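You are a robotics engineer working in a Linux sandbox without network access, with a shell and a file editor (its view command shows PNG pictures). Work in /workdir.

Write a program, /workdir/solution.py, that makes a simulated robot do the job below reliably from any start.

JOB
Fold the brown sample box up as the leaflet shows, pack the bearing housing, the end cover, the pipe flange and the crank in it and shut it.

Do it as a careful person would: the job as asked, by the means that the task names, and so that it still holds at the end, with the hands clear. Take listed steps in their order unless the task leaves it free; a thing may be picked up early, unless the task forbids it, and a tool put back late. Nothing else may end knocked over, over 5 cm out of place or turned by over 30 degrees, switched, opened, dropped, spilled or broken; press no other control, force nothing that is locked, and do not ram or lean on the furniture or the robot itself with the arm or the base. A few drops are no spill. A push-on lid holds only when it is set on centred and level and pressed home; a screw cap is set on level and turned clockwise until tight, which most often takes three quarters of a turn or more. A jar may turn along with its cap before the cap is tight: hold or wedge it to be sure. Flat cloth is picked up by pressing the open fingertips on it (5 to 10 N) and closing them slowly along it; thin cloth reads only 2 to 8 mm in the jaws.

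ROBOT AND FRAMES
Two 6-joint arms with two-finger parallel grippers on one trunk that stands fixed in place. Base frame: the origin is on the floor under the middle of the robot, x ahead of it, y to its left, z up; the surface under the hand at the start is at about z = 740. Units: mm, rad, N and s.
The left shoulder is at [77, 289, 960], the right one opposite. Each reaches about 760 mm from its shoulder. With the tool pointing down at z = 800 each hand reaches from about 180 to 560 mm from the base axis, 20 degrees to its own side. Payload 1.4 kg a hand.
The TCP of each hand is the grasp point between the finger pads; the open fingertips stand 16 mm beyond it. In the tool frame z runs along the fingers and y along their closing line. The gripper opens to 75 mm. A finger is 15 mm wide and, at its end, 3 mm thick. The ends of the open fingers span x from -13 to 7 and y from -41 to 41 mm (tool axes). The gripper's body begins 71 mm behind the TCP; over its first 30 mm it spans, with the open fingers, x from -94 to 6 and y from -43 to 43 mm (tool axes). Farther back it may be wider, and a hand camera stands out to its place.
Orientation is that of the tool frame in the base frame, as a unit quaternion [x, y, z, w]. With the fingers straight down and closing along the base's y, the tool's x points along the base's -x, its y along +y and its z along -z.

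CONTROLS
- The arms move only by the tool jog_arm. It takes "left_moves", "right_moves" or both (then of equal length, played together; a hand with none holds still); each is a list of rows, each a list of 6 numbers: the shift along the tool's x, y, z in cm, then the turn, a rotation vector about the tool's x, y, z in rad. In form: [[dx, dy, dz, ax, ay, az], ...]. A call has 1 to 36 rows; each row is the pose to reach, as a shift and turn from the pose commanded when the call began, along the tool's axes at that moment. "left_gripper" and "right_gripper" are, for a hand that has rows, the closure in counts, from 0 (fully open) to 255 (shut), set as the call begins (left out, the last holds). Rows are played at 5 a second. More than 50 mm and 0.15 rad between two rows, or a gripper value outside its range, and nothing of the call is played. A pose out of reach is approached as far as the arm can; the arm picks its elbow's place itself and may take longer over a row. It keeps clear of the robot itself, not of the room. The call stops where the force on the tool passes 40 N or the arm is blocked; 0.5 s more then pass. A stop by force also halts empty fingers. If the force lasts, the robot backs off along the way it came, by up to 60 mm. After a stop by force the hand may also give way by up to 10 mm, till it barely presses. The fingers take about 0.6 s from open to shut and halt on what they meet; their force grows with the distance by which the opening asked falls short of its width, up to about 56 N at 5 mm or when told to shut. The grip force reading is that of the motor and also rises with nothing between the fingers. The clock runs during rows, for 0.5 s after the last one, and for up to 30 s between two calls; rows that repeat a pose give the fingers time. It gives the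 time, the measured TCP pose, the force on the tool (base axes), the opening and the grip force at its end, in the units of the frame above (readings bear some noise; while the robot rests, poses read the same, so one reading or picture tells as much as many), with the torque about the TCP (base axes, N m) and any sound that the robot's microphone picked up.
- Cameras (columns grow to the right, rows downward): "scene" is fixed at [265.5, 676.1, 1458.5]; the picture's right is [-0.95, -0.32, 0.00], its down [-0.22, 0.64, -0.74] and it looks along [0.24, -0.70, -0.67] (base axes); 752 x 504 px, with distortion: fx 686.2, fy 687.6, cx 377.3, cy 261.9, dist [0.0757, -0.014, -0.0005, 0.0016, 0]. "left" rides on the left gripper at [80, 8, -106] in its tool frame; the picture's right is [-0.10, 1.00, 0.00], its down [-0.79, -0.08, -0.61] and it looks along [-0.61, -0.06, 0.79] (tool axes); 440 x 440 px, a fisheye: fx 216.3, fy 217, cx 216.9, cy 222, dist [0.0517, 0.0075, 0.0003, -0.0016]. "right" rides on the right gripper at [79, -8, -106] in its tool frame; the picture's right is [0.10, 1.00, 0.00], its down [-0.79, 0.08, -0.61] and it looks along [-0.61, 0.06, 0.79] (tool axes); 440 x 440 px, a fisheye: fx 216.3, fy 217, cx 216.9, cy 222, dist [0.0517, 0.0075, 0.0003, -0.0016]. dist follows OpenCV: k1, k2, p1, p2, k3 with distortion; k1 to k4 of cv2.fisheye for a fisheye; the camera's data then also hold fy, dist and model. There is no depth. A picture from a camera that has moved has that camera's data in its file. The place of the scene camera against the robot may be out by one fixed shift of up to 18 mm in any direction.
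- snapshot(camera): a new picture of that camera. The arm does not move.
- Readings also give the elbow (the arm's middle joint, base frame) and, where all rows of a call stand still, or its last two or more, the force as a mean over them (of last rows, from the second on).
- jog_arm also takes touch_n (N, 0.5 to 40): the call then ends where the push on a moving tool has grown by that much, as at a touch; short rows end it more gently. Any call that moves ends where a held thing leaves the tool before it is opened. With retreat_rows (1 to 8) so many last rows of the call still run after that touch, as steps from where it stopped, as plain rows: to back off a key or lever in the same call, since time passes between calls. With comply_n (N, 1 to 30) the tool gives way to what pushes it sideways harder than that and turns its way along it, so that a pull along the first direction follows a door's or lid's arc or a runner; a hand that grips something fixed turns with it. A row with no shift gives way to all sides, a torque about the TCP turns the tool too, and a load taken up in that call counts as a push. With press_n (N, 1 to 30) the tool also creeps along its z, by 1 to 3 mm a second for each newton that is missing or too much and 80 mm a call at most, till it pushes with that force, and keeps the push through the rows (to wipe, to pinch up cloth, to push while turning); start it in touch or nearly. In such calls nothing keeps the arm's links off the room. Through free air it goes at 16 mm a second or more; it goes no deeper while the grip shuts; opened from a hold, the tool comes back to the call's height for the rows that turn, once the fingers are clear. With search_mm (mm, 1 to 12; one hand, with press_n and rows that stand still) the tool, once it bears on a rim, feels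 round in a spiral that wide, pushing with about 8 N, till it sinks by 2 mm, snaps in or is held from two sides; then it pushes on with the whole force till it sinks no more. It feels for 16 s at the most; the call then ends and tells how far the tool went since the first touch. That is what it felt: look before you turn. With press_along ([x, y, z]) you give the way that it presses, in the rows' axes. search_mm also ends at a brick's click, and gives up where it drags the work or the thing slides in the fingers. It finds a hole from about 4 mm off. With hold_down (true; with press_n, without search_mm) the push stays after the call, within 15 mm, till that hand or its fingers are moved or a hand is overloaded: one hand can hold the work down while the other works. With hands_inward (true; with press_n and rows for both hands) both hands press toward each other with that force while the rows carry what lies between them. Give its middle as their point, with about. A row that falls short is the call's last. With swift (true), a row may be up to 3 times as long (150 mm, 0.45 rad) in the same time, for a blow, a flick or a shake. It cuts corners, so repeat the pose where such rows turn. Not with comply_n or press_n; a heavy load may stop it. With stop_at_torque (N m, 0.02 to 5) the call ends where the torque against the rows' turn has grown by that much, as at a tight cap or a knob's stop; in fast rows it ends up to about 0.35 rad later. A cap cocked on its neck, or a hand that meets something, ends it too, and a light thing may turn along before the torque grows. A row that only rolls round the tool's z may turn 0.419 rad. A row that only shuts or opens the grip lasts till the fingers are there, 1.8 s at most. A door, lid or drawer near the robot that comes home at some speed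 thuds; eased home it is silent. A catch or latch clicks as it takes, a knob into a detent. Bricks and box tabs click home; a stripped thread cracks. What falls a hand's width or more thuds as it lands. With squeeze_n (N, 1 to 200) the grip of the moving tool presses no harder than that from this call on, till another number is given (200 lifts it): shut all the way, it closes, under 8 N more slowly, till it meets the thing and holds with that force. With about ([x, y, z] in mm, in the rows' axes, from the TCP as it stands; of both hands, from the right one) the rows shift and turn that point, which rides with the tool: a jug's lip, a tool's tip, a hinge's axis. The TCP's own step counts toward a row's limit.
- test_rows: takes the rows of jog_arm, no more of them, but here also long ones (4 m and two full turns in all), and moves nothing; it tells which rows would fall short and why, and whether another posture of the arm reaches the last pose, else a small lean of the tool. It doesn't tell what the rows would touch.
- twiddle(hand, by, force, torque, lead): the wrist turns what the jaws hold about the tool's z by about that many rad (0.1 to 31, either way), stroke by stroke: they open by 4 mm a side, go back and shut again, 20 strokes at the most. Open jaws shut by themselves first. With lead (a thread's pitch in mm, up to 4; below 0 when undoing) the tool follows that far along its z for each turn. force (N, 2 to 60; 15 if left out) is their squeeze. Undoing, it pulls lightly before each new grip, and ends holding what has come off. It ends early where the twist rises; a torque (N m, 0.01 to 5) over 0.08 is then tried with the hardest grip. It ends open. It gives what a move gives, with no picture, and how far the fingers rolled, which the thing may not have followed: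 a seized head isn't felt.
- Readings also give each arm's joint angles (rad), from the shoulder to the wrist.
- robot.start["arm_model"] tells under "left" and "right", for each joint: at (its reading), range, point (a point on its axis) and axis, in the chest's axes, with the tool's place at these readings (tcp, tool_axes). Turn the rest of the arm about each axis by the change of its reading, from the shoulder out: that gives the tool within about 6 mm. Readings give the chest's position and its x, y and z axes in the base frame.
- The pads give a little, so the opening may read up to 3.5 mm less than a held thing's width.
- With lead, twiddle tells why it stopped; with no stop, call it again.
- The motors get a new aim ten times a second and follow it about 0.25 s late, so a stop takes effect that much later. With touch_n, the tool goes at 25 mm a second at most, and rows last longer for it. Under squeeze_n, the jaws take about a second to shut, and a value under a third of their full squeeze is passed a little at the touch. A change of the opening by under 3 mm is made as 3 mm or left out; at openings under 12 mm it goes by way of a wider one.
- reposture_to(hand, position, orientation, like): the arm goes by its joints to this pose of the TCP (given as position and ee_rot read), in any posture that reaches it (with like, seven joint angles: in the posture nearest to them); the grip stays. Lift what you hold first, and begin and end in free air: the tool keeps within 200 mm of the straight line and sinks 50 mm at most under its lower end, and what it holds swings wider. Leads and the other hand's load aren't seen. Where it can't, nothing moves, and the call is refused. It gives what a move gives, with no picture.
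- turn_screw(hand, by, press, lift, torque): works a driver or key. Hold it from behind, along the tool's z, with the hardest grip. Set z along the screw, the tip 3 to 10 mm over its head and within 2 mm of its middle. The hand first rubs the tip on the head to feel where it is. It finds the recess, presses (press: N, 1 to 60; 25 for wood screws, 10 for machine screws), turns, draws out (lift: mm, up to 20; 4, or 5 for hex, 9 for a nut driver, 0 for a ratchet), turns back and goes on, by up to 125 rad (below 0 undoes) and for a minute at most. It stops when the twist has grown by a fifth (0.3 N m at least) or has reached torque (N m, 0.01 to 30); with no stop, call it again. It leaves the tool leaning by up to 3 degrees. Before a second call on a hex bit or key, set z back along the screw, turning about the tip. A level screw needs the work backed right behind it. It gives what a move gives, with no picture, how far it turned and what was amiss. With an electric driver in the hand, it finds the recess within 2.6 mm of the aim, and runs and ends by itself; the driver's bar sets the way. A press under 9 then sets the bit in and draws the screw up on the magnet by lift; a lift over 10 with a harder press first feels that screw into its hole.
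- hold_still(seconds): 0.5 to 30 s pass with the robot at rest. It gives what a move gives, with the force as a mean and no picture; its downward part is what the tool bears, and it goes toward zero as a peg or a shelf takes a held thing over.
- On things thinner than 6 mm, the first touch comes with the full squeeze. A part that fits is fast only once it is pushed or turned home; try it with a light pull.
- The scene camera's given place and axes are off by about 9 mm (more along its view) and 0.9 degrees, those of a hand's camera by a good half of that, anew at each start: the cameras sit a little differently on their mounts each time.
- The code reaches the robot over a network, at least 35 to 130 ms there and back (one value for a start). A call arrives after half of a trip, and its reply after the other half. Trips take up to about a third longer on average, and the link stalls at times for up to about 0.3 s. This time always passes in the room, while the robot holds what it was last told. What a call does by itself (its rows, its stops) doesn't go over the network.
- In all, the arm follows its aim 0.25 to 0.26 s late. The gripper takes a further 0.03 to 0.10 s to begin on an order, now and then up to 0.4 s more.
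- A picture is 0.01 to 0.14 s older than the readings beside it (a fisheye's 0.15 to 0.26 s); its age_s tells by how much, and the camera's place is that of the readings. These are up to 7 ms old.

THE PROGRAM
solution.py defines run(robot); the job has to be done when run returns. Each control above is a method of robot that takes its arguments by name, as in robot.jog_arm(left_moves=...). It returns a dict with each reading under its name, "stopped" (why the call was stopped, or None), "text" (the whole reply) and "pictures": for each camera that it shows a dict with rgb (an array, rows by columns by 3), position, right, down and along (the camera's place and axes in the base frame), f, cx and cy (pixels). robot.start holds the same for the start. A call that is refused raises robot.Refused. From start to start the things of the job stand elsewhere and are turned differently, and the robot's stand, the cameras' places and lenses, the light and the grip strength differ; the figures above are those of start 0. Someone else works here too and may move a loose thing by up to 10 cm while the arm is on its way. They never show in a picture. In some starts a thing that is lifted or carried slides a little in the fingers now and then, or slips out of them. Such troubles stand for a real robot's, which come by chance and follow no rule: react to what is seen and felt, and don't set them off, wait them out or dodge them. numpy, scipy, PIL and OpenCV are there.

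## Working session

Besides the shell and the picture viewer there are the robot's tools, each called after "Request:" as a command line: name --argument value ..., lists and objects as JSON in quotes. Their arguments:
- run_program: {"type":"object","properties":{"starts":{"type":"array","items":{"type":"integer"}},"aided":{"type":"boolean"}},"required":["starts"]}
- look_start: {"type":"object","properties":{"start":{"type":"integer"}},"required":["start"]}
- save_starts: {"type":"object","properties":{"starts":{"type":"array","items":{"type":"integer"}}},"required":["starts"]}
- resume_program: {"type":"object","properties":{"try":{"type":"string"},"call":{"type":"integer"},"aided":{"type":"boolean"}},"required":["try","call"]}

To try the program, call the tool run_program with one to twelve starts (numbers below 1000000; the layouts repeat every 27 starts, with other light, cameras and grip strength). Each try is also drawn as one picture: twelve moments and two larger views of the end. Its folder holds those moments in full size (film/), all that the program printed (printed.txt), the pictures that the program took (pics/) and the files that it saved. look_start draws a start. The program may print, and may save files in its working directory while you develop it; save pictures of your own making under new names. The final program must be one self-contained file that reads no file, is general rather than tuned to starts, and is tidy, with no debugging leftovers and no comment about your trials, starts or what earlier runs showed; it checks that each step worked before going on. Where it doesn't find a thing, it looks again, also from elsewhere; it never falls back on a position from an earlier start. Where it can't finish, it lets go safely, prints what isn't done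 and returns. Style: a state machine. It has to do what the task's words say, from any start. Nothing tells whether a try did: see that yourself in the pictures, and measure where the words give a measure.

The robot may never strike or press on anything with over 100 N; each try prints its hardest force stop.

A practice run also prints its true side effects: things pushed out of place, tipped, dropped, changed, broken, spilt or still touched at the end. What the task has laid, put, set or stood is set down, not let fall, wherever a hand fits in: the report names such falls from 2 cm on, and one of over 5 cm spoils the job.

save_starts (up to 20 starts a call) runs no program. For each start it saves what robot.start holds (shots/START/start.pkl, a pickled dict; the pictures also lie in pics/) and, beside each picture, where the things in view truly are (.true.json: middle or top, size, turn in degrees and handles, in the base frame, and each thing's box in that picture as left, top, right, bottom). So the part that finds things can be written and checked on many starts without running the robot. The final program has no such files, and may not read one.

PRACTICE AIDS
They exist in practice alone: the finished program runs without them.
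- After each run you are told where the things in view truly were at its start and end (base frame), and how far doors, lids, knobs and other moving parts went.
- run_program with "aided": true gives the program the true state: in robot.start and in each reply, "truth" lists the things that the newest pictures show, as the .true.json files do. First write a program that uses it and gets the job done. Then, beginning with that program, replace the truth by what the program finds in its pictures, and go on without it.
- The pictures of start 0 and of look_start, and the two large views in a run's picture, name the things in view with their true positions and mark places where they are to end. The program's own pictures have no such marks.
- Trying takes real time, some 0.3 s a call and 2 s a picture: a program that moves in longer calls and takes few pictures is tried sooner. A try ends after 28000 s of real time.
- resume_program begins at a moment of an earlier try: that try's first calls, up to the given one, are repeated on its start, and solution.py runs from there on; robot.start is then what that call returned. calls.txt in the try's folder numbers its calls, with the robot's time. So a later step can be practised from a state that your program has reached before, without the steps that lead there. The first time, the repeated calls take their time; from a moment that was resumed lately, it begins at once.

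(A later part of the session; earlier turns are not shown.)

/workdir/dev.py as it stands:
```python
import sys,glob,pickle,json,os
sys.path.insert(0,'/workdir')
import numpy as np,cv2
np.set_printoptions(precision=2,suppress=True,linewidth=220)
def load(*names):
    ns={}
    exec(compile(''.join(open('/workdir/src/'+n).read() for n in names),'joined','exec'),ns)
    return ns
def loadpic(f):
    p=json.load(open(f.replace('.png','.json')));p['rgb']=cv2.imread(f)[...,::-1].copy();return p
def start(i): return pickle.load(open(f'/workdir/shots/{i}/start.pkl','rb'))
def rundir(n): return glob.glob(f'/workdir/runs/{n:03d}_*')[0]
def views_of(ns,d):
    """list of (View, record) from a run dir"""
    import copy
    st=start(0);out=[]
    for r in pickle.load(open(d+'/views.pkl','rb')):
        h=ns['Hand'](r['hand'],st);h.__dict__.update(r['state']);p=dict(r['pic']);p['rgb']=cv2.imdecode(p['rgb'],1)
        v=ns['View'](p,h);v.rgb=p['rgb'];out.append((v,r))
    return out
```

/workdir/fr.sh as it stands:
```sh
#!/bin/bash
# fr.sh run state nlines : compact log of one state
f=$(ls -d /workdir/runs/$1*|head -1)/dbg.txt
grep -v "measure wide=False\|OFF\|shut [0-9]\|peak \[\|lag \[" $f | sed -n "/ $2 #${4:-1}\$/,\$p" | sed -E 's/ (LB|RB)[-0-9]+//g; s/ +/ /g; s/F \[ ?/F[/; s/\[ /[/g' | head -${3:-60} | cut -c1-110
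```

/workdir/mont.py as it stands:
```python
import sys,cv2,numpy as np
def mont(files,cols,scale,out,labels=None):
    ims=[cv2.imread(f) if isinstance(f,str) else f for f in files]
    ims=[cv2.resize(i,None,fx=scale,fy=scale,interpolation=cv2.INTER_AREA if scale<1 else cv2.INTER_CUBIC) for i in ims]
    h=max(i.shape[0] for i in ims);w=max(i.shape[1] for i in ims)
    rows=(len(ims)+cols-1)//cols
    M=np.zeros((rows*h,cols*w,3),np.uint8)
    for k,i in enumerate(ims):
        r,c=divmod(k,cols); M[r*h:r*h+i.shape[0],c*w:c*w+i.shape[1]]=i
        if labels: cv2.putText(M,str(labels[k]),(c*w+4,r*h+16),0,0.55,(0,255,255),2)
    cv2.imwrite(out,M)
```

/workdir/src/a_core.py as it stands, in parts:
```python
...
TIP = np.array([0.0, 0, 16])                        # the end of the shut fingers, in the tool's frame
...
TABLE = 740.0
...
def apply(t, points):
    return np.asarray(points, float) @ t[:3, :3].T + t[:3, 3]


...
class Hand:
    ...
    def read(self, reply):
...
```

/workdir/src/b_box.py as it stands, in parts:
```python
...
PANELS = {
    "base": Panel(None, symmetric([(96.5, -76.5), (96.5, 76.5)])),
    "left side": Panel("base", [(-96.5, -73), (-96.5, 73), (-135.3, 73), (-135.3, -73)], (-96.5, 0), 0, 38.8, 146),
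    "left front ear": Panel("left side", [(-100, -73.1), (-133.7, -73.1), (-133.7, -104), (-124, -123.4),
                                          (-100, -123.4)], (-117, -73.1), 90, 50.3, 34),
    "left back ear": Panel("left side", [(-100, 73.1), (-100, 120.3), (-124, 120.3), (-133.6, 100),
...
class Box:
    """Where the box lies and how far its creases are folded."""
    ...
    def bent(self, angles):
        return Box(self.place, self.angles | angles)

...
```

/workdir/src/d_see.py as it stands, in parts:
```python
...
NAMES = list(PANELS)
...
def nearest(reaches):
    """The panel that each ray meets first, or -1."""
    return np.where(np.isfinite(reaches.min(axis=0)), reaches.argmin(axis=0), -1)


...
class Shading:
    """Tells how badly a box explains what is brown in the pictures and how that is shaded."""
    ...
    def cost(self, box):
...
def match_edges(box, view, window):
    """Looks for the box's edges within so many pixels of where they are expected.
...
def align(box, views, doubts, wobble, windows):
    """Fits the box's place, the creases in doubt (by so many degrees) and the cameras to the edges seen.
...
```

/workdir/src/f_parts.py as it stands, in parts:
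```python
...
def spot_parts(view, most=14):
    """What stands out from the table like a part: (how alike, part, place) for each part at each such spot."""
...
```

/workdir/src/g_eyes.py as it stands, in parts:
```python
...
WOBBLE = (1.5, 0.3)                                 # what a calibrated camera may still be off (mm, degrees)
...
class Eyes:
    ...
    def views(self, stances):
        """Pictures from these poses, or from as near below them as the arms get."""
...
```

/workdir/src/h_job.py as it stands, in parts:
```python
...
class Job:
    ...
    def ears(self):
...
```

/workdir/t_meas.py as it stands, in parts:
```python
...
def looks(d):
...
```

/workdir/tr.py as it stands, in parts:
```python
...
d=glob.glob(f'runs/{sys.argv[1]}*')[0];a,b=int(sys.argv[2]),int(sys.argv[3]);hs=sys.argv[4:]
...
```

```bash
cd /workdir; ./fr.sh 065_start38 front 26 6 | grep -v "^ seen" | cut -c1-100; grep -n "front #" runs/065_start51/dbg.txt | tr '\n' ';' | cut -c1-400
```

```text
336 t=652 front #6
 true (384,-90,0.3) LS90 RS79 LF91 RF93 I19
 > seat_ears right
 341 r seated [-70.2 -72.7 36.8] F[-0. -0.2 -4.7] w 0.0
 344 r seated [67.3 -76.1 35. ] F[0.5 0.1 -4.8] w 0.0
 > sweep right inner wall
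 359 r follow 67/67 extra 3.8 [2.1 -70.5 36.4] F[-1.1 6.8 -3.6] w 24.6
 STOP 361 stopped in row 4 (right hand): the held thing left the tool; the commanded pose is now the
369 t=713 front #7
 true (386,-85,1.8) LS92 RS90 LF91 RF91 F35 I18 B8
 carry left 13
378 t=734 front #8
 true (384,-105,0.6) LS90 RS90 LF91 RF91 F35 I18 B8
 > sweep right inner wall
 397 r follow 54/57 extra 5.0 [-0.3 -57.2 32.8] F[-0.1 -1.3 -17.4] w 23.8
400 t=772 front #9
 true (384,-104,0.6) LS92 RS92 LF89 RF89 F52 T55 I24 B8
 > roll_in right
 410 r follow 36/36 extra -2.0 [0.4 -69.1 14. ] F[-0.7 3.9 -3.7] w 45.9
 416 r pressed [-1.4 -111.1 2. ] F[-1.1 4.7 -19.7] w 3.0
420 t=803 front #10
133:307 t=568 front #1;135:313 t=585 front #2;144:328 t=613 front #3;153:343 t=641 front #4;162:358 t=670 front #5;171:373 t=698 front #6;180:388 t=726 front #7;189:403 t=754 front #8;195:412 t=773 front #9;207:446 t=837 front #10;215:473 t=881 front #11;221:482 t=902 front #12;229:500 t=935 front #13;244:529 t=977 front #14;257:549 t=1007 front #15;270:569 t=1037 front #16;283:589 t=1067 front #1
```

```bash
cd /workdir; python3 tr.py 065_start38 350 363 right | cut -c1-150; echo; python3 tr.py 065_start38 404 412 right | cut -c1-150; echo; python3 tr.py 065_start51 426 440 right | cut -c1-150; ./fr.sh 065_start51 front 16 9 | grep -v "^ seen" | cut -c1-100
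```

```text
350 jog_ r [   0.3 -129.9   40.4] aim [  -0.9 -120.1   47. ] z[-0. 51.] F[0.1 2.1 0.9] w24 I27 B4 T5 F8 LB86 RB84 LF92 RF91 LS92 
351 jog_ r [   1.4 -112.4   61.6] aim [ -1.3 -99.   68. ] z[-0. 51.] F[ 0.1  3.5 -0.2] w24 I31 B10 T7 F11 LF92 
352 jog_ r [  1.1 -96.7  70. ] aim [ -0.7 -79.2  78.7] z[-0. 48.] F[0.  4.3 0.2] w24 I26 T5 B18 
353 jog_ r [  1.  -69.7  75.4] aim [ -0.8 -56.   81. ] z[-0. 47.] F[-0.   3.6 -0.6] w24 F8 T3 B27 I20 
354 jog_ r [  0.4 -64.1  67. ] aim [ -1.7 -38.9  66.9] z[ 0. 34.] F[-0.4  6.9 -5.1] w25 F13 T4 I22 
355 jog_ r [  0.8 -65.7  61.9] aim [ -2.2 -32.   62.2] z[ 0. 30.] F[-0.4  8.9 -6. ] w25 F18 B26 
356 jog_ r [  2.3 -62.9  63.3] aim [ -2.5 -27.3  63.7] z[ 1. 33.] F[-0.6  9.6 -6.6] w25 F23 T2 I18 
357 jog_ r [  2.2 -59.7  60.8] aim [ -2.5 -26.8  61.5] z[ 1. 32.] F[-0.5  8.9 -5.7] w25 F36 T-0 B22 I11 
358 jog_ r [  1.8 -56.6  54.2] aim [ -2.7 -26.2  56.9] z[ 1. 30.] F[-0.8  7.6 -3.8] w25 F52 T-3 B18 I6 
359 jog_ r [  2.  -58.7  38.7] aim [ -3.7 -27.3  39.9] z[ 1. 19.] F[-1.1  7.  -3.7] w25 F65 T-1 B12 I15 
360 hold r [  1.6 -58.8  38.1] aim [ -3.7 -27.3  39.9] z[ 1. 19.] F[-1.1  7.  -3.4] w25  
361 jog_ r [  1.1 -65.9  41.5] aim [  1.1 -65.9  41.5] z[-0. 19.] F[0. 0. 0.] w24 F48 T1 B14 I17 
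362 jog_ r [  -1.  -101.3  100. ] aim [  -0.  -103.6  103.9] z[-0. 50.] F[-0.3 -1.7  2.2] w24 B8 I18 F35 RS90 
363 jog_ r [  -1.3 -101.2   99.4] aim [  -0.  -103.6  103.9] z[-0. 50.] F[-0.3 -1.8  2.3] w24  

404 jog_ r [ -73.1 -267.1  159.3] aim [ -73.3 -267.   160. ] z[-1. -0.] F[0.1 0.  0.4] w0 B8 RB84 LB86 RS92 LS92 I24 F52 
405 jog_ r [ -73.1 -267.1  159.3] aim [ -73.3 -267.   160. ] z[-1. -0.] F[0.1 0.  0.4] w0 LF89 
406 jog_ r [   2.5 -123.7   74.4] aim [  -0.  -123.3   72.6] z[1. 8.] F[-0.1  0.4 -1.1] w46 T55 RF89 
407 jog_ r [  1.3 -84.7  57.1] aim [  0.7 -82.9  55. ] z[ 1. 12.] F[-0.2  0.5 -1.2] w46 T64 F60 
408 jog_ r [  1.  -63.6  44.9] aim [  0.5 -56.5  39.3] z[ 1. 11.] F[-0.3  1.6 -3.7] w46 T66 F63 
409 jog_ r [  1.  -79.   33.6] aim [ -1.5 -65.2  22.6] z[1. 4.] F[-0.4  3.3 -7.1] w46 T75 F38 
410 jog_ r [  0.4 -93.1  13.9] aim [ -3.3 -77.    8.6] z[1. 1.] F[-0.7  3.5 -3.8] w46 F7 T68 
411 jog_ r [  0.3 -95.   14.5] aim [ -1.7 -61.1  10.3] z[ 1. -4.] F[-1.1  6.3 -3.5] w35 T77 F9 
412 jog_ r [  -0.2 -101.1    7.4] aim [ -2.8 -66.6   0.8] z[ 0. -7.] F[-0.9  6.6 -4.9] w25 T82 F-0 

426 jog_ r [  -0.2 -128.7   35.7] aim [  -1.4 -120.9   44.4] z[-1. 53.] F[-0.1  1.   1.7] w24 I22 B7 T3 F5 LB88 RB70 RF85 LF88 LS92 
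427 jog_ r [   0.5 -110.9   58.6] aim [  -1.6 -100.4   66.6] z[-0. 52.] F[-0.2  2.   1.2] w24 I27 T6 B13 F9 
428 jog_ r [ -0.8 -91.9  69. ] aim [ -0.8 -80.6  77.9] z[-1. 49.] F[0.1 2.2 1.7] w24 T5 I24 B20 RB72 
429 jog_ r [ -1.  -70.5  71. ] aim [ -0.8 -58.   78.1] z[-1. 45.] F[-0.   2.7  0.1] w24 T3 B28 I21 RB73 
430 jog_ r [ -1.2 -67.5  67.6] aim [ -1.6 -40.   67.2] z[-1. 33.] F[ 0.1  7.6 -5.9] w25 F13 T5 I23 
431 jog_ r [  0.4 -67.4  66.4] aim [ -2.2 -32.3  64.4] z[ 0. 32.] F[-0.2  9.8 -8.1] w25 F14 
432 jog_ r [  1.9 -65.6  66. ] aim [ -2.6 -27.4  64. ] z[ 0. 32.] F[-0.2 10.9 -8.6] w25 F18 I21 
433 jog_ r [  1.8 -63.6  65.1] aim [ -2.6 -27.4  64. ] z[ 1. 33.] F[-0.3 10.2 -7.7] w25 F24 T2 B25 I17 
434 jog_ r [  2.4 -60.   59.9] aim [ -2.6 -26.8  61.8] z[ 1. 32.] F[-0.5  8.7 -5.5] w25 F43 T-2 B21 I8 
435 jog_ r [  2.6 -58.   54.4] aim [ -2.7 -26.1  57.3] z[ 1. 29.] F[-0.8  7.9 -3.9] w25 F53 T-3 B18 I6 
436 jog_ r [  1.8 -60.8  41.3] aim [ -3.4 -26.5  43. ] z[ 1. 20.] F[-1.2  7.7 -3.7] w25 F63 B13 
437 hold r [  1.8 -60.8  41.3] aim [ -3.4 -26.5  43. ] z[ 1. 20.] F[-1.2  7.7 -3.7] w25  
438 jog_ r [  2.3 -66.6  46.5] aim [  2.3 -66.6  46.5] z[ 1. 23.] F[0. 0. 0.] w24 F47 T1 B16 I16 RF86 
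439 jog_ r [  -2.9 -101.7   99.6] aim [  -0.  -103.7  103.9] z[-0. 50.] F[-0.3 -1.7  2.3] w24 B11 F42 L-1 
440 jog_ r [  -3.2 -101.7   99.1] aim [  -0.  -103.7  103.9] z[-1. 50.] F[-0.2 -1.8  2.6] w24 F40 
412 t=773 front #9
 true (385,-104,0.4) LS90 RS91 LF87 RF85 I17
 > seat_ears right
 417 r seated [-71.3 -74.2 36.2] F[-0.1 -0. -4.1] w 0.0
 420 r seated [70.3 -76.2 35.4] F[0.1 0.2 -4.4] w 0.0
 > sweep right inner wall
 436 r follow 68/68 extra 4.3 [2. -72.5 38.9] F[-1.1 7.4 -3.7] w 24.7
 STOP 438 stopped in row 5 (right hand): the held thing left the tool; the commanded pose is now the
446 t=837 front #10
 true (385,-93,1.5) LS92 RS84 LF88 RF86 F34 I17 B10
 > sweep right inner wall
 470 r follow 38/57 extra 5.0 [-1. -59.4 49.4] F[-0.1 4.6 -15.6] w 25.2
473 t=881 front #11
```

```bash
cd /workdir; f=runs/065_start40/dbg.txt; sed -n '/ears #1$/,/front #2$/p' $f | grep -v "measure wide=False" | cut -c1-130; grep -B1 -A3 "part " runs/065_start43/dbg.txt | grep "part\|TROUBLE" | cut -c1-150 | head -14
```

```text
193 t=344 ears #1
   > tuck_ear left back ear right
      facing -134.7198396776658 -45.835405347119895 [70.  -0.   2.8]
      203 r follow 40/40 extra -0.8 [-72.1  53.8  24. ] F [-0.4 -0.6 -0.6] w 0.0
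206 t=377 ears #2
    seen (431,-3,88.9) LS88 RS84 LF-44 RF-42 LB81 RB-43
    true (431,-4,88.7) LS89 RS82 LF-43 RF-42 LB82 RB-42
   > tuck_ear right front ear left
      facing 89.99999999999999 178.88544683062324 [-70.   -0.    2.8]
      220 l follow 38/39 extra -1.4 [ 68.  -57.4  23.5] F [-0.2 -0.1 -0.4] w 0.0
  TROUBLE ears the left hand can't reach [535.  73. 810.]
225 t=412 ears #3
    seen (432,-6,87.8) LS83 RS94 LF-44 RF96 LB81 RB-43
    true (432,-6,87.7) LS81 RS94 LF-39 RF-14 LB82 RB-42
    OFF {'RF': 109} [0.5 0. ]
   > tuck_ear left front ear right
      facing 61.2291312700142 149.00479350069142 [70.  -0.   2.8]
      238 r follow 40/40 extra -2.0 [-72.7 -40.9  17.8] F [-0.6 -0.4  0.9] w 0.0
241 t=441 ears #4
    measure wide=True share 0.43 2.2s
    seen (431,-6,87.6) LS79 RS88 LF-25 RF96 LB81 RB-43
    true (432,-6,87.7) LS76 RS84 LF-21 RF-14 LB82 RB-42
    OFF {'RF': 109} [1.  0.2]
   > tuck_ear left front ear right
      facing 61.22913127001424 148.78490123861664 [70.   0.   2.8]
      257 r follow 35/36 extra 0.6 [-72.8 -55.4  24.5] F [-0.8  1.8 -0.7] w 0.0
260 t=477 ears #5
    measure wide=True share 0.41 1.9s
    seen (431,-5,87.3) LS83 RS86 LF86 RF96 LB81 RB-43
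    true (430,-6,87.2) LS86 RS83 LF86 RF-14 LB82 RB-42
    OFF {'RF': 109} [0.7 0.2]
   > tuck_ear right back ear left
      facing -45.28016032233424 42.05364583170058 [-70.    0.    2.8]
      276 l follow 40/40 extra -0.9 [70.8 54.4 24.7] F [ 0.3 -0.9 -1.3] w 0.0
279 t=515 ears #6
    seen (430,-4,87.4) LS86 RS91 LF86 RF96 LB81 RB80
    true (430,-6,87.2) LS86 RS90 LF86 RF-14 LB82 RB81
    OFF {'RF': 109} [1.2 0.2]
282 t=523 front #1
   carry left 13
288 t=540 front #2
    part bearing housing far [587.8 316.2] close (array([589., 315.]), 75) true ([591.0, 312.0, 751.0], -77.0)
    part crank far [ 676.5 -234. ] close None true ([682.0, -233.0, 751.0], 72.0)
  TROUBLE clear the crank isn't where it was
    part end cover far [498. 149.] close None true ([510.0, 140.0, 751.0], -38.0)
  TROUBLE clear the end cover isn't where it was
    part crank far [ 676.2 -234. ] close None true ([682.0, -233.0, 751.0], 72.0)
  TROUBLE clear the crank isn't where it was
    part end cover far [499.2 149. ] close None true ([510.0, 140.0, 751.0], -38.0)
  TROUBLE clear the end cover isn't where it was
    part end cover far [498.  147.8] close None true ([510.0, 140.0, 751.0], -38.0)
  TROUBLE clear the end cover isn't where it was
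    part end cover far [497.8 147.8] close (array([505.2, 141.2]), 45) true ([510.0, 140.0, 751.0], -38.0)
    part crank far [ 679.  -232.5] close None true ([682.0, -233.0, 751.0], 72.0)
  TROUBLE clear the crank isn't where it was
```

```bash
cd /workdir; python3 tr.py 065_start40 212 221 left | cut -c1-130; echo;  python3 tr.py 065_start40 230 239 right | cut -c1-130; cat t_show.py; cat t_meas.py
```

```text
212 jog_ l [141.7 -80.3  49.4] aim [139.5 -78.2  46. ] z[-31.  -1.] F[-0.6  0.2 -1.1] w0 LS81 RF-42 LB82 RS82 LF-40 RB-42 
213 jog_ l [141.8 -79.7  14.3] aim [139.5 -78.2  11. ] z[-31.  -1.] F[-0.7  0.1 -1.1] w0  
214 jog_ l [ 121.2 -109.5   16. ] aim [ 118.  -109.6   16.1] z[-32.  -2.] F[-0.6 -0.1 -0.1] w0 RF-27 
215 jog_ l [  96.2 -122.5   29.4] aim [  95.2 -110.5   17.9] z[-32.  -4.] F[-0.8  1.2 -2.4] w0 RF-11 RS84 
216 jog_ l [  90.5 -103.1   12.6] aim [  75.9 -102.8   21.1] z[-28.   1.] F[-1.6  0.3  0.7] w0 RF-1 RS89 
217 jog_ l [ 94.1 -85.2   2.1] aim [ 59.7 -86.5  25.1] z[-25.   7.] F[-4.3  0.   3.1] w0 RS93 
218 jog_ l [ 83.2 -92.4  19. ] aim [ 59.5 -89.1  25.8] z[-30.   5.] F[-3.7  0.3 -0.5] w0 RS120 
219 jog_ l [ 66.6 -59.3  17.9] aim [ 55.  -64.5  26. ] z[-29.  10.] F[-1.6 -0.9  0.6] w0 RF-14 RS105 
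220 jog_ l [ 68.  -57.4  23.5] aim [ 67.7 -55.3  23.7] z[-31.  -1.] F[-0.2 -0.1 -0.4] w0 RS94 
221 hold l [ 68.9 -55.1  21.4] aim [ 67.7 -55.3  23.7] z[-31.  -0.] F[-0.  -0.1  0.1] w0  

230 jog_ r [-269.3  111.1  160. ] aim [-272.5  111.5  160. ] z[0. 0.] F[-0.4 -0.1  0. ] w0 RS84 RF-14 RB-42 LB82 LS81 
231 jog_ r [-138.7  -81.7   50. ] aim [-138.1  -79.9   46. ] z[30. -1.] F[ 0.6 -0.  -0.7] w0 LF-39 
232 jog_ r [-139.6  -82.2   14.2] aim [-138.1  -80.    11. ] z[30. -1.] F[ 0.6  0.2 -0.6] w0  
233 jog_ r [-116.4 -112.4   18.6] aim [-114. -111.   17.] z[33. -3.] F[ 0.7 -0.2 -0.5] w0 LF-20 LS82 
234 jog_ r [ -97.4 -106.9   15.8] aim [ -94.4 -110.5   17.7] z[30.  2.] F[ 0.3 -0.4 -0.2] w0 LF-12 LS85 
235 jog_ r [ -68.3 -107.1   35.6] aim [-70.5 -98.2  22.3] z[33. -3.] F[ 0.2  1.5 -1.9] w0  
236 jog_ r [-57.6 -93.2  33.8] aim [-60.6 -81.4  24.4] z[33. -5.] F[-0.3  1.7 -1.3] w0 LF-28 LS78 
237 jog_ r [-60.3 -59.9  20.4] aim [-65.7 -49.6  19.9] z[31.  2.] F[-1.4  1.7  0.8] w0 LS76 LF-23 
238 jog_ r [-72.7 -40.9  17.8] aim [-74.8 -42.8  20.9] z[29.  4.] F[-0.6 -0.4  0.9] w0 LF-21 
239 hold r [-72.9 -42.6  17.8] aim [-75.  -44.5  20.9] z[29.  4.] F[-0.6 -0.4  0.9] w0  
from t_meas import *
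from mont import mont
def draw(view,box,sc=3,c=None):
    im=cv2.resize(view.rgb[...,::-1],None,fx=sc,fy=sc,interpolation=cv2.INTER_CUBIC)
    im=np.clip(im*(150/np.percentile(im,85)),0,255).astype(np.uint8)
    for n in PANELS:
        P=box.corners(n);pts=np.vstack([np.linspace(a,b,8) for a,b in zip(P,np.roll(P,-1,0))])
        if c is not False: cv2.polylines(im,[np.int32(((view.project(pts)+.5)*sc-.5)*8)],True,(0,255,0),1,cv2.LINE_AA,3)
    u=view.project(box.point(0,FOC,20))*sc;x,y=np.clip(u.astype(int),380,440*sc-380)
    return im[y-380:y+380,x-380:x+380]
if __name__=='__main__':
    d=glob.glob(f'runs/{sys.argv[1]}*')[0];FOC=float(sys.argv[3]);ims=[]
    for r,m,vs,T in looks(d):
        if r['call']==int(sys.argv[2]):
            b,sh=measure(Box(m['place'],m['angles']),m['hoped'],vs,m['wide']);print({SHORT[n]:(round(b.angles[n]),round(T[n])) for n in T},sh)
            ims=[draw(v,b,c=c) for c in (None,False) for v in vs]
    mont(ims,2,0.8,'v/m.png')
"""re-run measure on saved looks; chain=True feeds the previous result as prior (without truth fixes)"""
from dev import *
import time
ns=load('a_core.py','b_box.py','d_see.py','e_cal.py','f_parts.py','g_eyes.py');globals().update({k:v for k,v in ns.items() if not k.startswith('__')})
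SHORT={'left side':'LS','right side':'RS','left front ear':'LF','right front ear':'RF','left back ear':'LB','right back ear':'RB','front wall':'F','wall top':'T','inner wall':'I','back wall':'B','lid':'L','left wing':'LW','right wing':'RW','flap':'FL'}
def looks(d):
    R=pickle.load(open(d+'/views.pkl','rb'));st=start(0)
    for i,r in enumerate(R):
        if 'measure' in r:
            m=r['measure'][-1];vs=[]
            for q in R[i-m['n']+1:i+1]:
                h=Hand(q['hand'],st);h.__dict__.update(q['state']);p=dict(q['pic']);p['rgb']=cv2.imdecode(p['rgb'],1)
                v=View(p,h);v.rgb=p['rgb'];vs.append(v)
            yield r,m,vs,{n:r['truth'][n]['now'] for n in SHORT if n in r['truth']}
if __name__=='__main__':
    E={n:[] for n in SHORT}
    for a in sys.argv[1:]:
        name,lo,hi=a.split(':');d=glob.glob(f'runs/{name}*')[0];prev=None
        for r,m,vs,T in looks(d):
            if not int(lo)<=r['call']<=int(hi): continue
            b,sh=measure(Box(m['place'],prev or m['angles']),m['hoped'],vs,m['wide']);prev=b.angles
            e={n:b.angles[n]-T[n] for n in T}
            for n in e:
                if abs(T[n])>3: E[n].append(e[n])
            big={SHORT[n]:(round(b.angles[n]),round(T[n])) for n in e if abs(e[n])>6}
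            if big or sh<0.6: print(name,r['call'],f'{sh:.2f}',big)
    print(' '.join(f'{SHORT[n]} {np.median(e):.1f}/{np.percentile(np.abs(e),90):.1f}' for n,e in E.items() if e))
```

```bash
cd /workdir; python3 t_show.py 065_start40 228 -60 2>&1 | tail -2; python3 - <<'E'
import pickle
R=pickle.load(open('/workdir/runs/065_start40/views.pkl','rb'));print([r['call'] for r in R if 'measure' in r])
E
```

```text
{'LS': (83, 81), 'RS': (94, 94), 'LF': (-44, -39), 'RF': (96, -14), 'LB': (81, 82), 'RB': (-43, -42), 'F': (0, 0), 'T': (0, 0), 'I': (0, 0), 'B': (0, 0), 'L': (0, -1), 'LW': (0, 0), 'RW': (0, 0), 'FL': (0, 0)} 0.9020618556701031
[99, 107, 116, 128, 140, 160, 172, 193, 209, 228, 244, 247, 263, 266, 282, 291, 306, 318, 333, 358, 380, 401, 415, 436, 457, 479, 508, 529, 550, 578, 599, 620, 629, 659, 680, 701]
```

View /workdir/v/m.png

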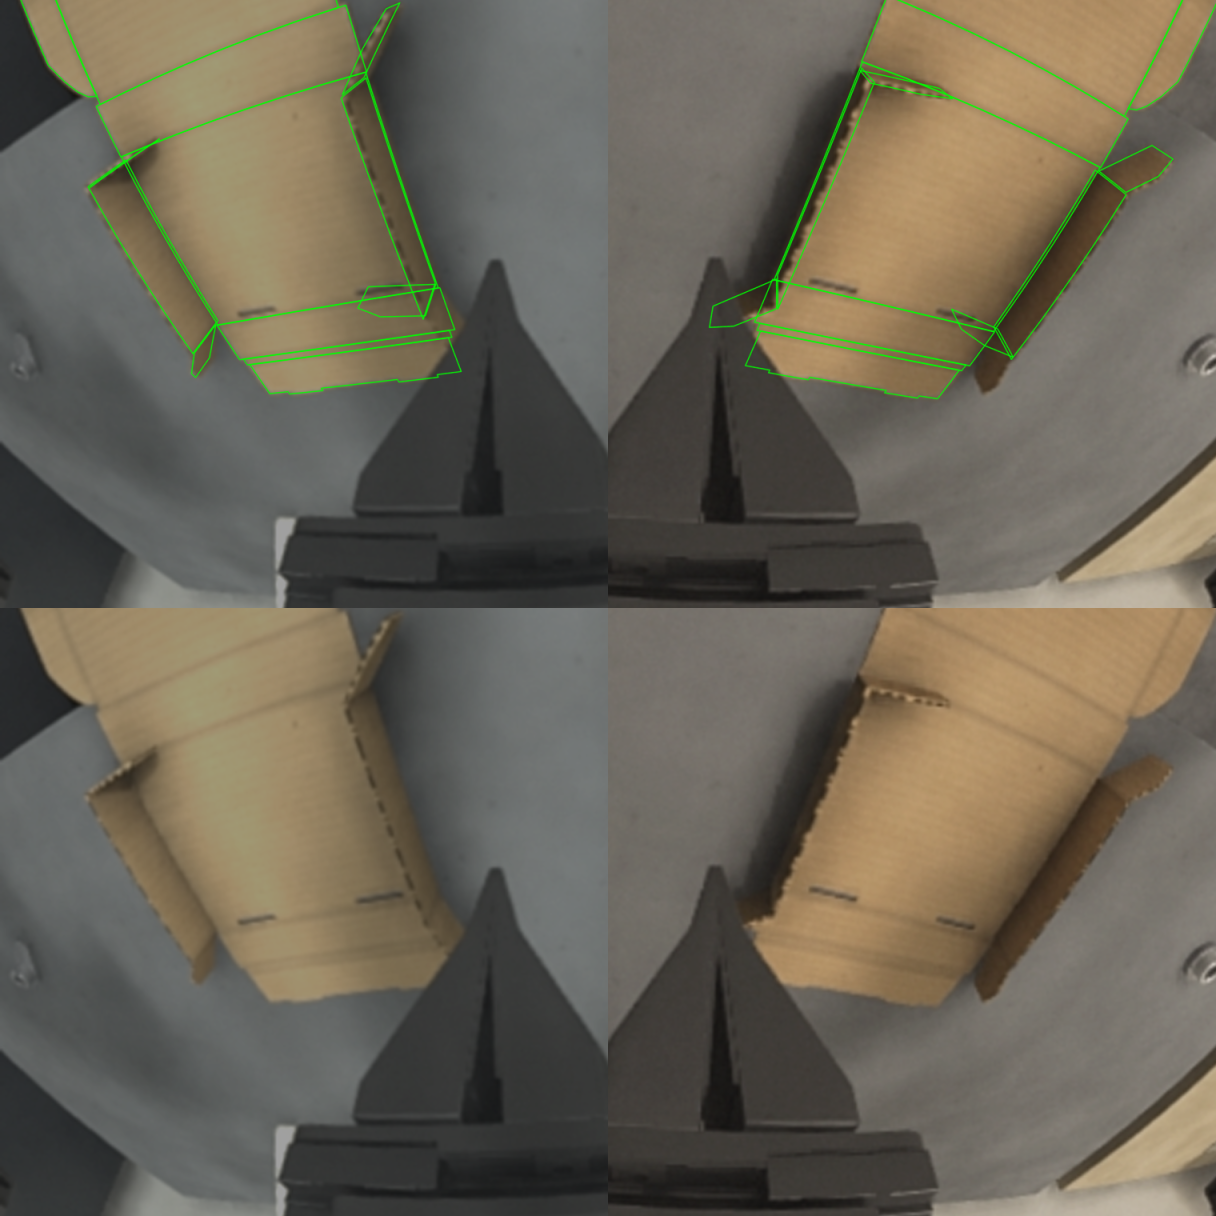

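```bash
cd /workdir; cat > t_ear2.py <<'E'
from t_meas import *
from multiprocessing import Pool
EARS=[n for n in PANELS if 'ear' in n]
def parts(sh,box):
    sh.cost(box);a=b=0
    for i,(_,_,card,light) in enumerate(sh.views):
        label=nearest(np.array([sh.cache[k][1][i] for k in range(len(NAMES))]))+1
        mean=np.bincount(label,card*light)/(np.bincount(label,card)+1e-6)
        a+=np.where(label>0,1-card,card).sum();b+=((label>0)*card*np.minimum(((light-mean[label])/0.35)**2,0.8)).sum()
    return a,b
def edges(box,vs,name):
    k=NAMES.index(name);return sum((match_edges(box,v,3)[0]==k).sum() for v in vs)
def work(d):
    out=[];c={}
    for r,m,vs,T in looks(d):
        if r['tag'] not in('ears','front','flap','wings','back') or T.get('front wall',0)>5 and r['tag']=='front': continue
        c[r['tag']]=c.get(r['tag'],0)+1
        if c[r['tag']]>(6 if r['tag']=='ears' else 2): continue
        box=Box(m['out'][0],m['out'][1]).bent({n:T[n] for n in EARS})
        box,_=align(box,vs,{},WOBBLE,(6,4,3));sh=Shading(box,vs)
        for n in EARS:
            if 'front' in n and r['tag'] not in ('ears','front'): continue
            A=np.arange(-60,101,5);out.append((d[14:],r['call'],r['tag'],n,T[n],np.array([parts(sh,box.bent({n:a})) for a in A])))
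    return out
if __name__=='__main__':
    R=sum(Pool(8).map(work,[d for d in sorted(glob.glob('runs/065*')) if '43' not in d]),[]);pickle.dump(R,open('v/ears.pkl','wb'))
E
nproc; time python3 t_ear2.py; cat > t_ear3.py <<'E'
import pickle,numpy as np
R=pickle.load(open('v/ears.pkl','rb'));A=np.arange(-60,101,5)
for ws in (1,0.5,0.25,0):
    print('shade weight',ws)
    for tag in ('ears','front','flap','wings'):
        I=[];O=[]
        for s,c,t,n,T,C in R:
            if t!=tag: continue
            k=C[:,0]+ws*C[:,1];d=k[A>=70].min()-k[A<=50].min()
            (I if T>60 else O).append(round(d))
        print('  ',tag,'in',len(I),sorted(I)[-6:],'out',len(O),sorted(O)[:6])
E
python3 t_ear3.py
```

```text
2
shade weight 1
   ears in 79 [-29, -29, -28, -26, -9, -4] out 61 [-17, -9, -3, 1, 2, 11]
   front in 54 [-77, -77, -76, -74, -38, -38] out 2 [106, 106]
   flap in 8 [-99, -97, -69, -58, -56, -47] out 0 []
   wings in 4 [-39, -37, -21, -14] out 0 []
shade weight 0.5
   ears in 79 [-24, -23, -22, -22, -8, -4] out 61 [-3, 5, 11, 13, 15, 15]
   front in 54 [-40, -39, -38, -38, -20, -18] out 2 [103, 103]
   flap in 8 [-49, -48, -38, -32, -31, -25] out 0 []
   wings in 4 [-19, -19, -18, -9] out 0 []
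shade weight 0.25
   ears in 79 [-21, -20, -16, -16, -7, -4] out 61 [5, 11, 14, 14, 15, 16]
   front in 54 [-21, -21, -20, -18, -11, -8] out 2 [101, 102]
   flap in 8 [-24, -24, -22, -19, -19, -15] out 0 []
   wings in 4 [-18, -10, -10, -6] out 0 []
shade weight 0
   ears in 79 [-4, -4, -4, -2, -1, 1] out 61 [12, 13, 14, 16, 16, 18]
   front in 54 [2, 2, 2, 3, 4, 9] out 2 [100, 101]
   flap in 8 [-6, -4, -2, 0, 0, 1] out 0 []
   wings in 4 [-19, -4, -1, 0] out 0 []
real	0m38.779s
user	1m13.569s
sys	0m1.462s
```

```bash
cd /workdir; cat > t_cl.py <<'E'
from dev import *
from mont import mont
ns=load('a_core.py','b_box.py','d_see.py','e_cal.py','f_parts.py','g_eyes.py');globals().update({k:v for k,v in ns.items() if not k.startswith('__')})
d=glob.glob(f'runs/{sys.argv[1]}*')[0];ims=[];T=open(d+'/dbg.txt').read()
V=views_of(ns,d)
for i,(v,r) in enumerate(V):
    if r['tag'] in('clear','pack') and apply(v.hand.pose,TIP)[2]<TABLE+110:
        f=sorted(spot_parts(v),key=lambda e:-e[0])[:3]
        print(r['call'],r['hand'],v.camera[:3,3].round(),[(round(a,2),p.name[:6],pl[:2,3].round().tolist()) for a,p,pl in f])
        if len(ims)<int(sys.argv[2]): ims.append(v.rgb[...,::-1])
mont(ims,3,1,'v/m.png')
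E
python3 t_cl.py 065_start43 3
```

```text
58 left [451. 321. 928.] [(0.81, 'bearin', [590.0, 315.0]), (0.5, 'crank', [522.0, 148.0]), (0.49, 'end co', [590.0, 315.0])]
68 right [ 490. -264.  888.] [(0.61, 'crank', [678.0, -238.0]), (0.39, 'crank', [648.0, -366.0]), (0.33, 'pipe f', [658.0, -371.0])]
83 left [418. 190. 951.] [(0.61, 'end co', [506.0, 141.0]), (0.43, 'pipe f', [506.0, 144.0]), (0.42, 'bearin', [506.0, 142.0])]
98 right [ 490. -264.  887.] [(0.59, 'crank', [678.0, -238.0]), (0.39, 'crank', [648.0, -370.0]), (0.33, 'crank', [578.0, -320.0])]
113 left [420. 190. 951.] [(0.61, 'end co', [506.0, 141.0]), (0.46, 'bearin', [506.0, 142.0]), (0.43, 'pipe f', [506.0, 144.0])]
128 left [418. 188. 952.] [(0.6, 'end co', [506.0, 141.0]), (0.44, 'pipe f', [503.0, 144.0]), (0.43, 'bearin', [505.0, 142.0])]
143 left [419. 188. 953.] [(0.64, 'end co', [505.0, 141.0]), (0.47, 'pipe f', [504.0, 142.0]), (0.46, 'bearin', [505.0, 142.0])]
153 right [ 492. -262.  889.] [(0.62, 'crank', [679.0, -238.0]), (0.4, 'crank', [650.0, -365.0]), (0.32, 'pipe f', [690.0, -235.0])]
168 right [ 490. -263.  888.] [(0.6, 'crank', [680.0, -236.0]), (0.38, 'crank', [654.0, -365.0]), (0.33, 'end co', [585.0, -314.0])]
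183 right [ 492. -263.  886.] [(0.6, 'crank', [679.0, -236.0]), (0.36, 'crank', [647.0, -364.0]), (0.33, 'crank', [578.0, -317.0])]
198 right [ 489. -264.  887.] [(0.6, 'crank', [679.0, -238.0]), (0.38, 'crank', [646.0, -366.0]), (0.34, 'end co', [622.0, -315.0])]
213 right [ 490. -263.  888.] [(0.6, 'crank', [680.0, -235.0]), (0.38, 'crank', [650.0, -365.0]), (0.32, 'crank', [582.0, -317.0])]
```

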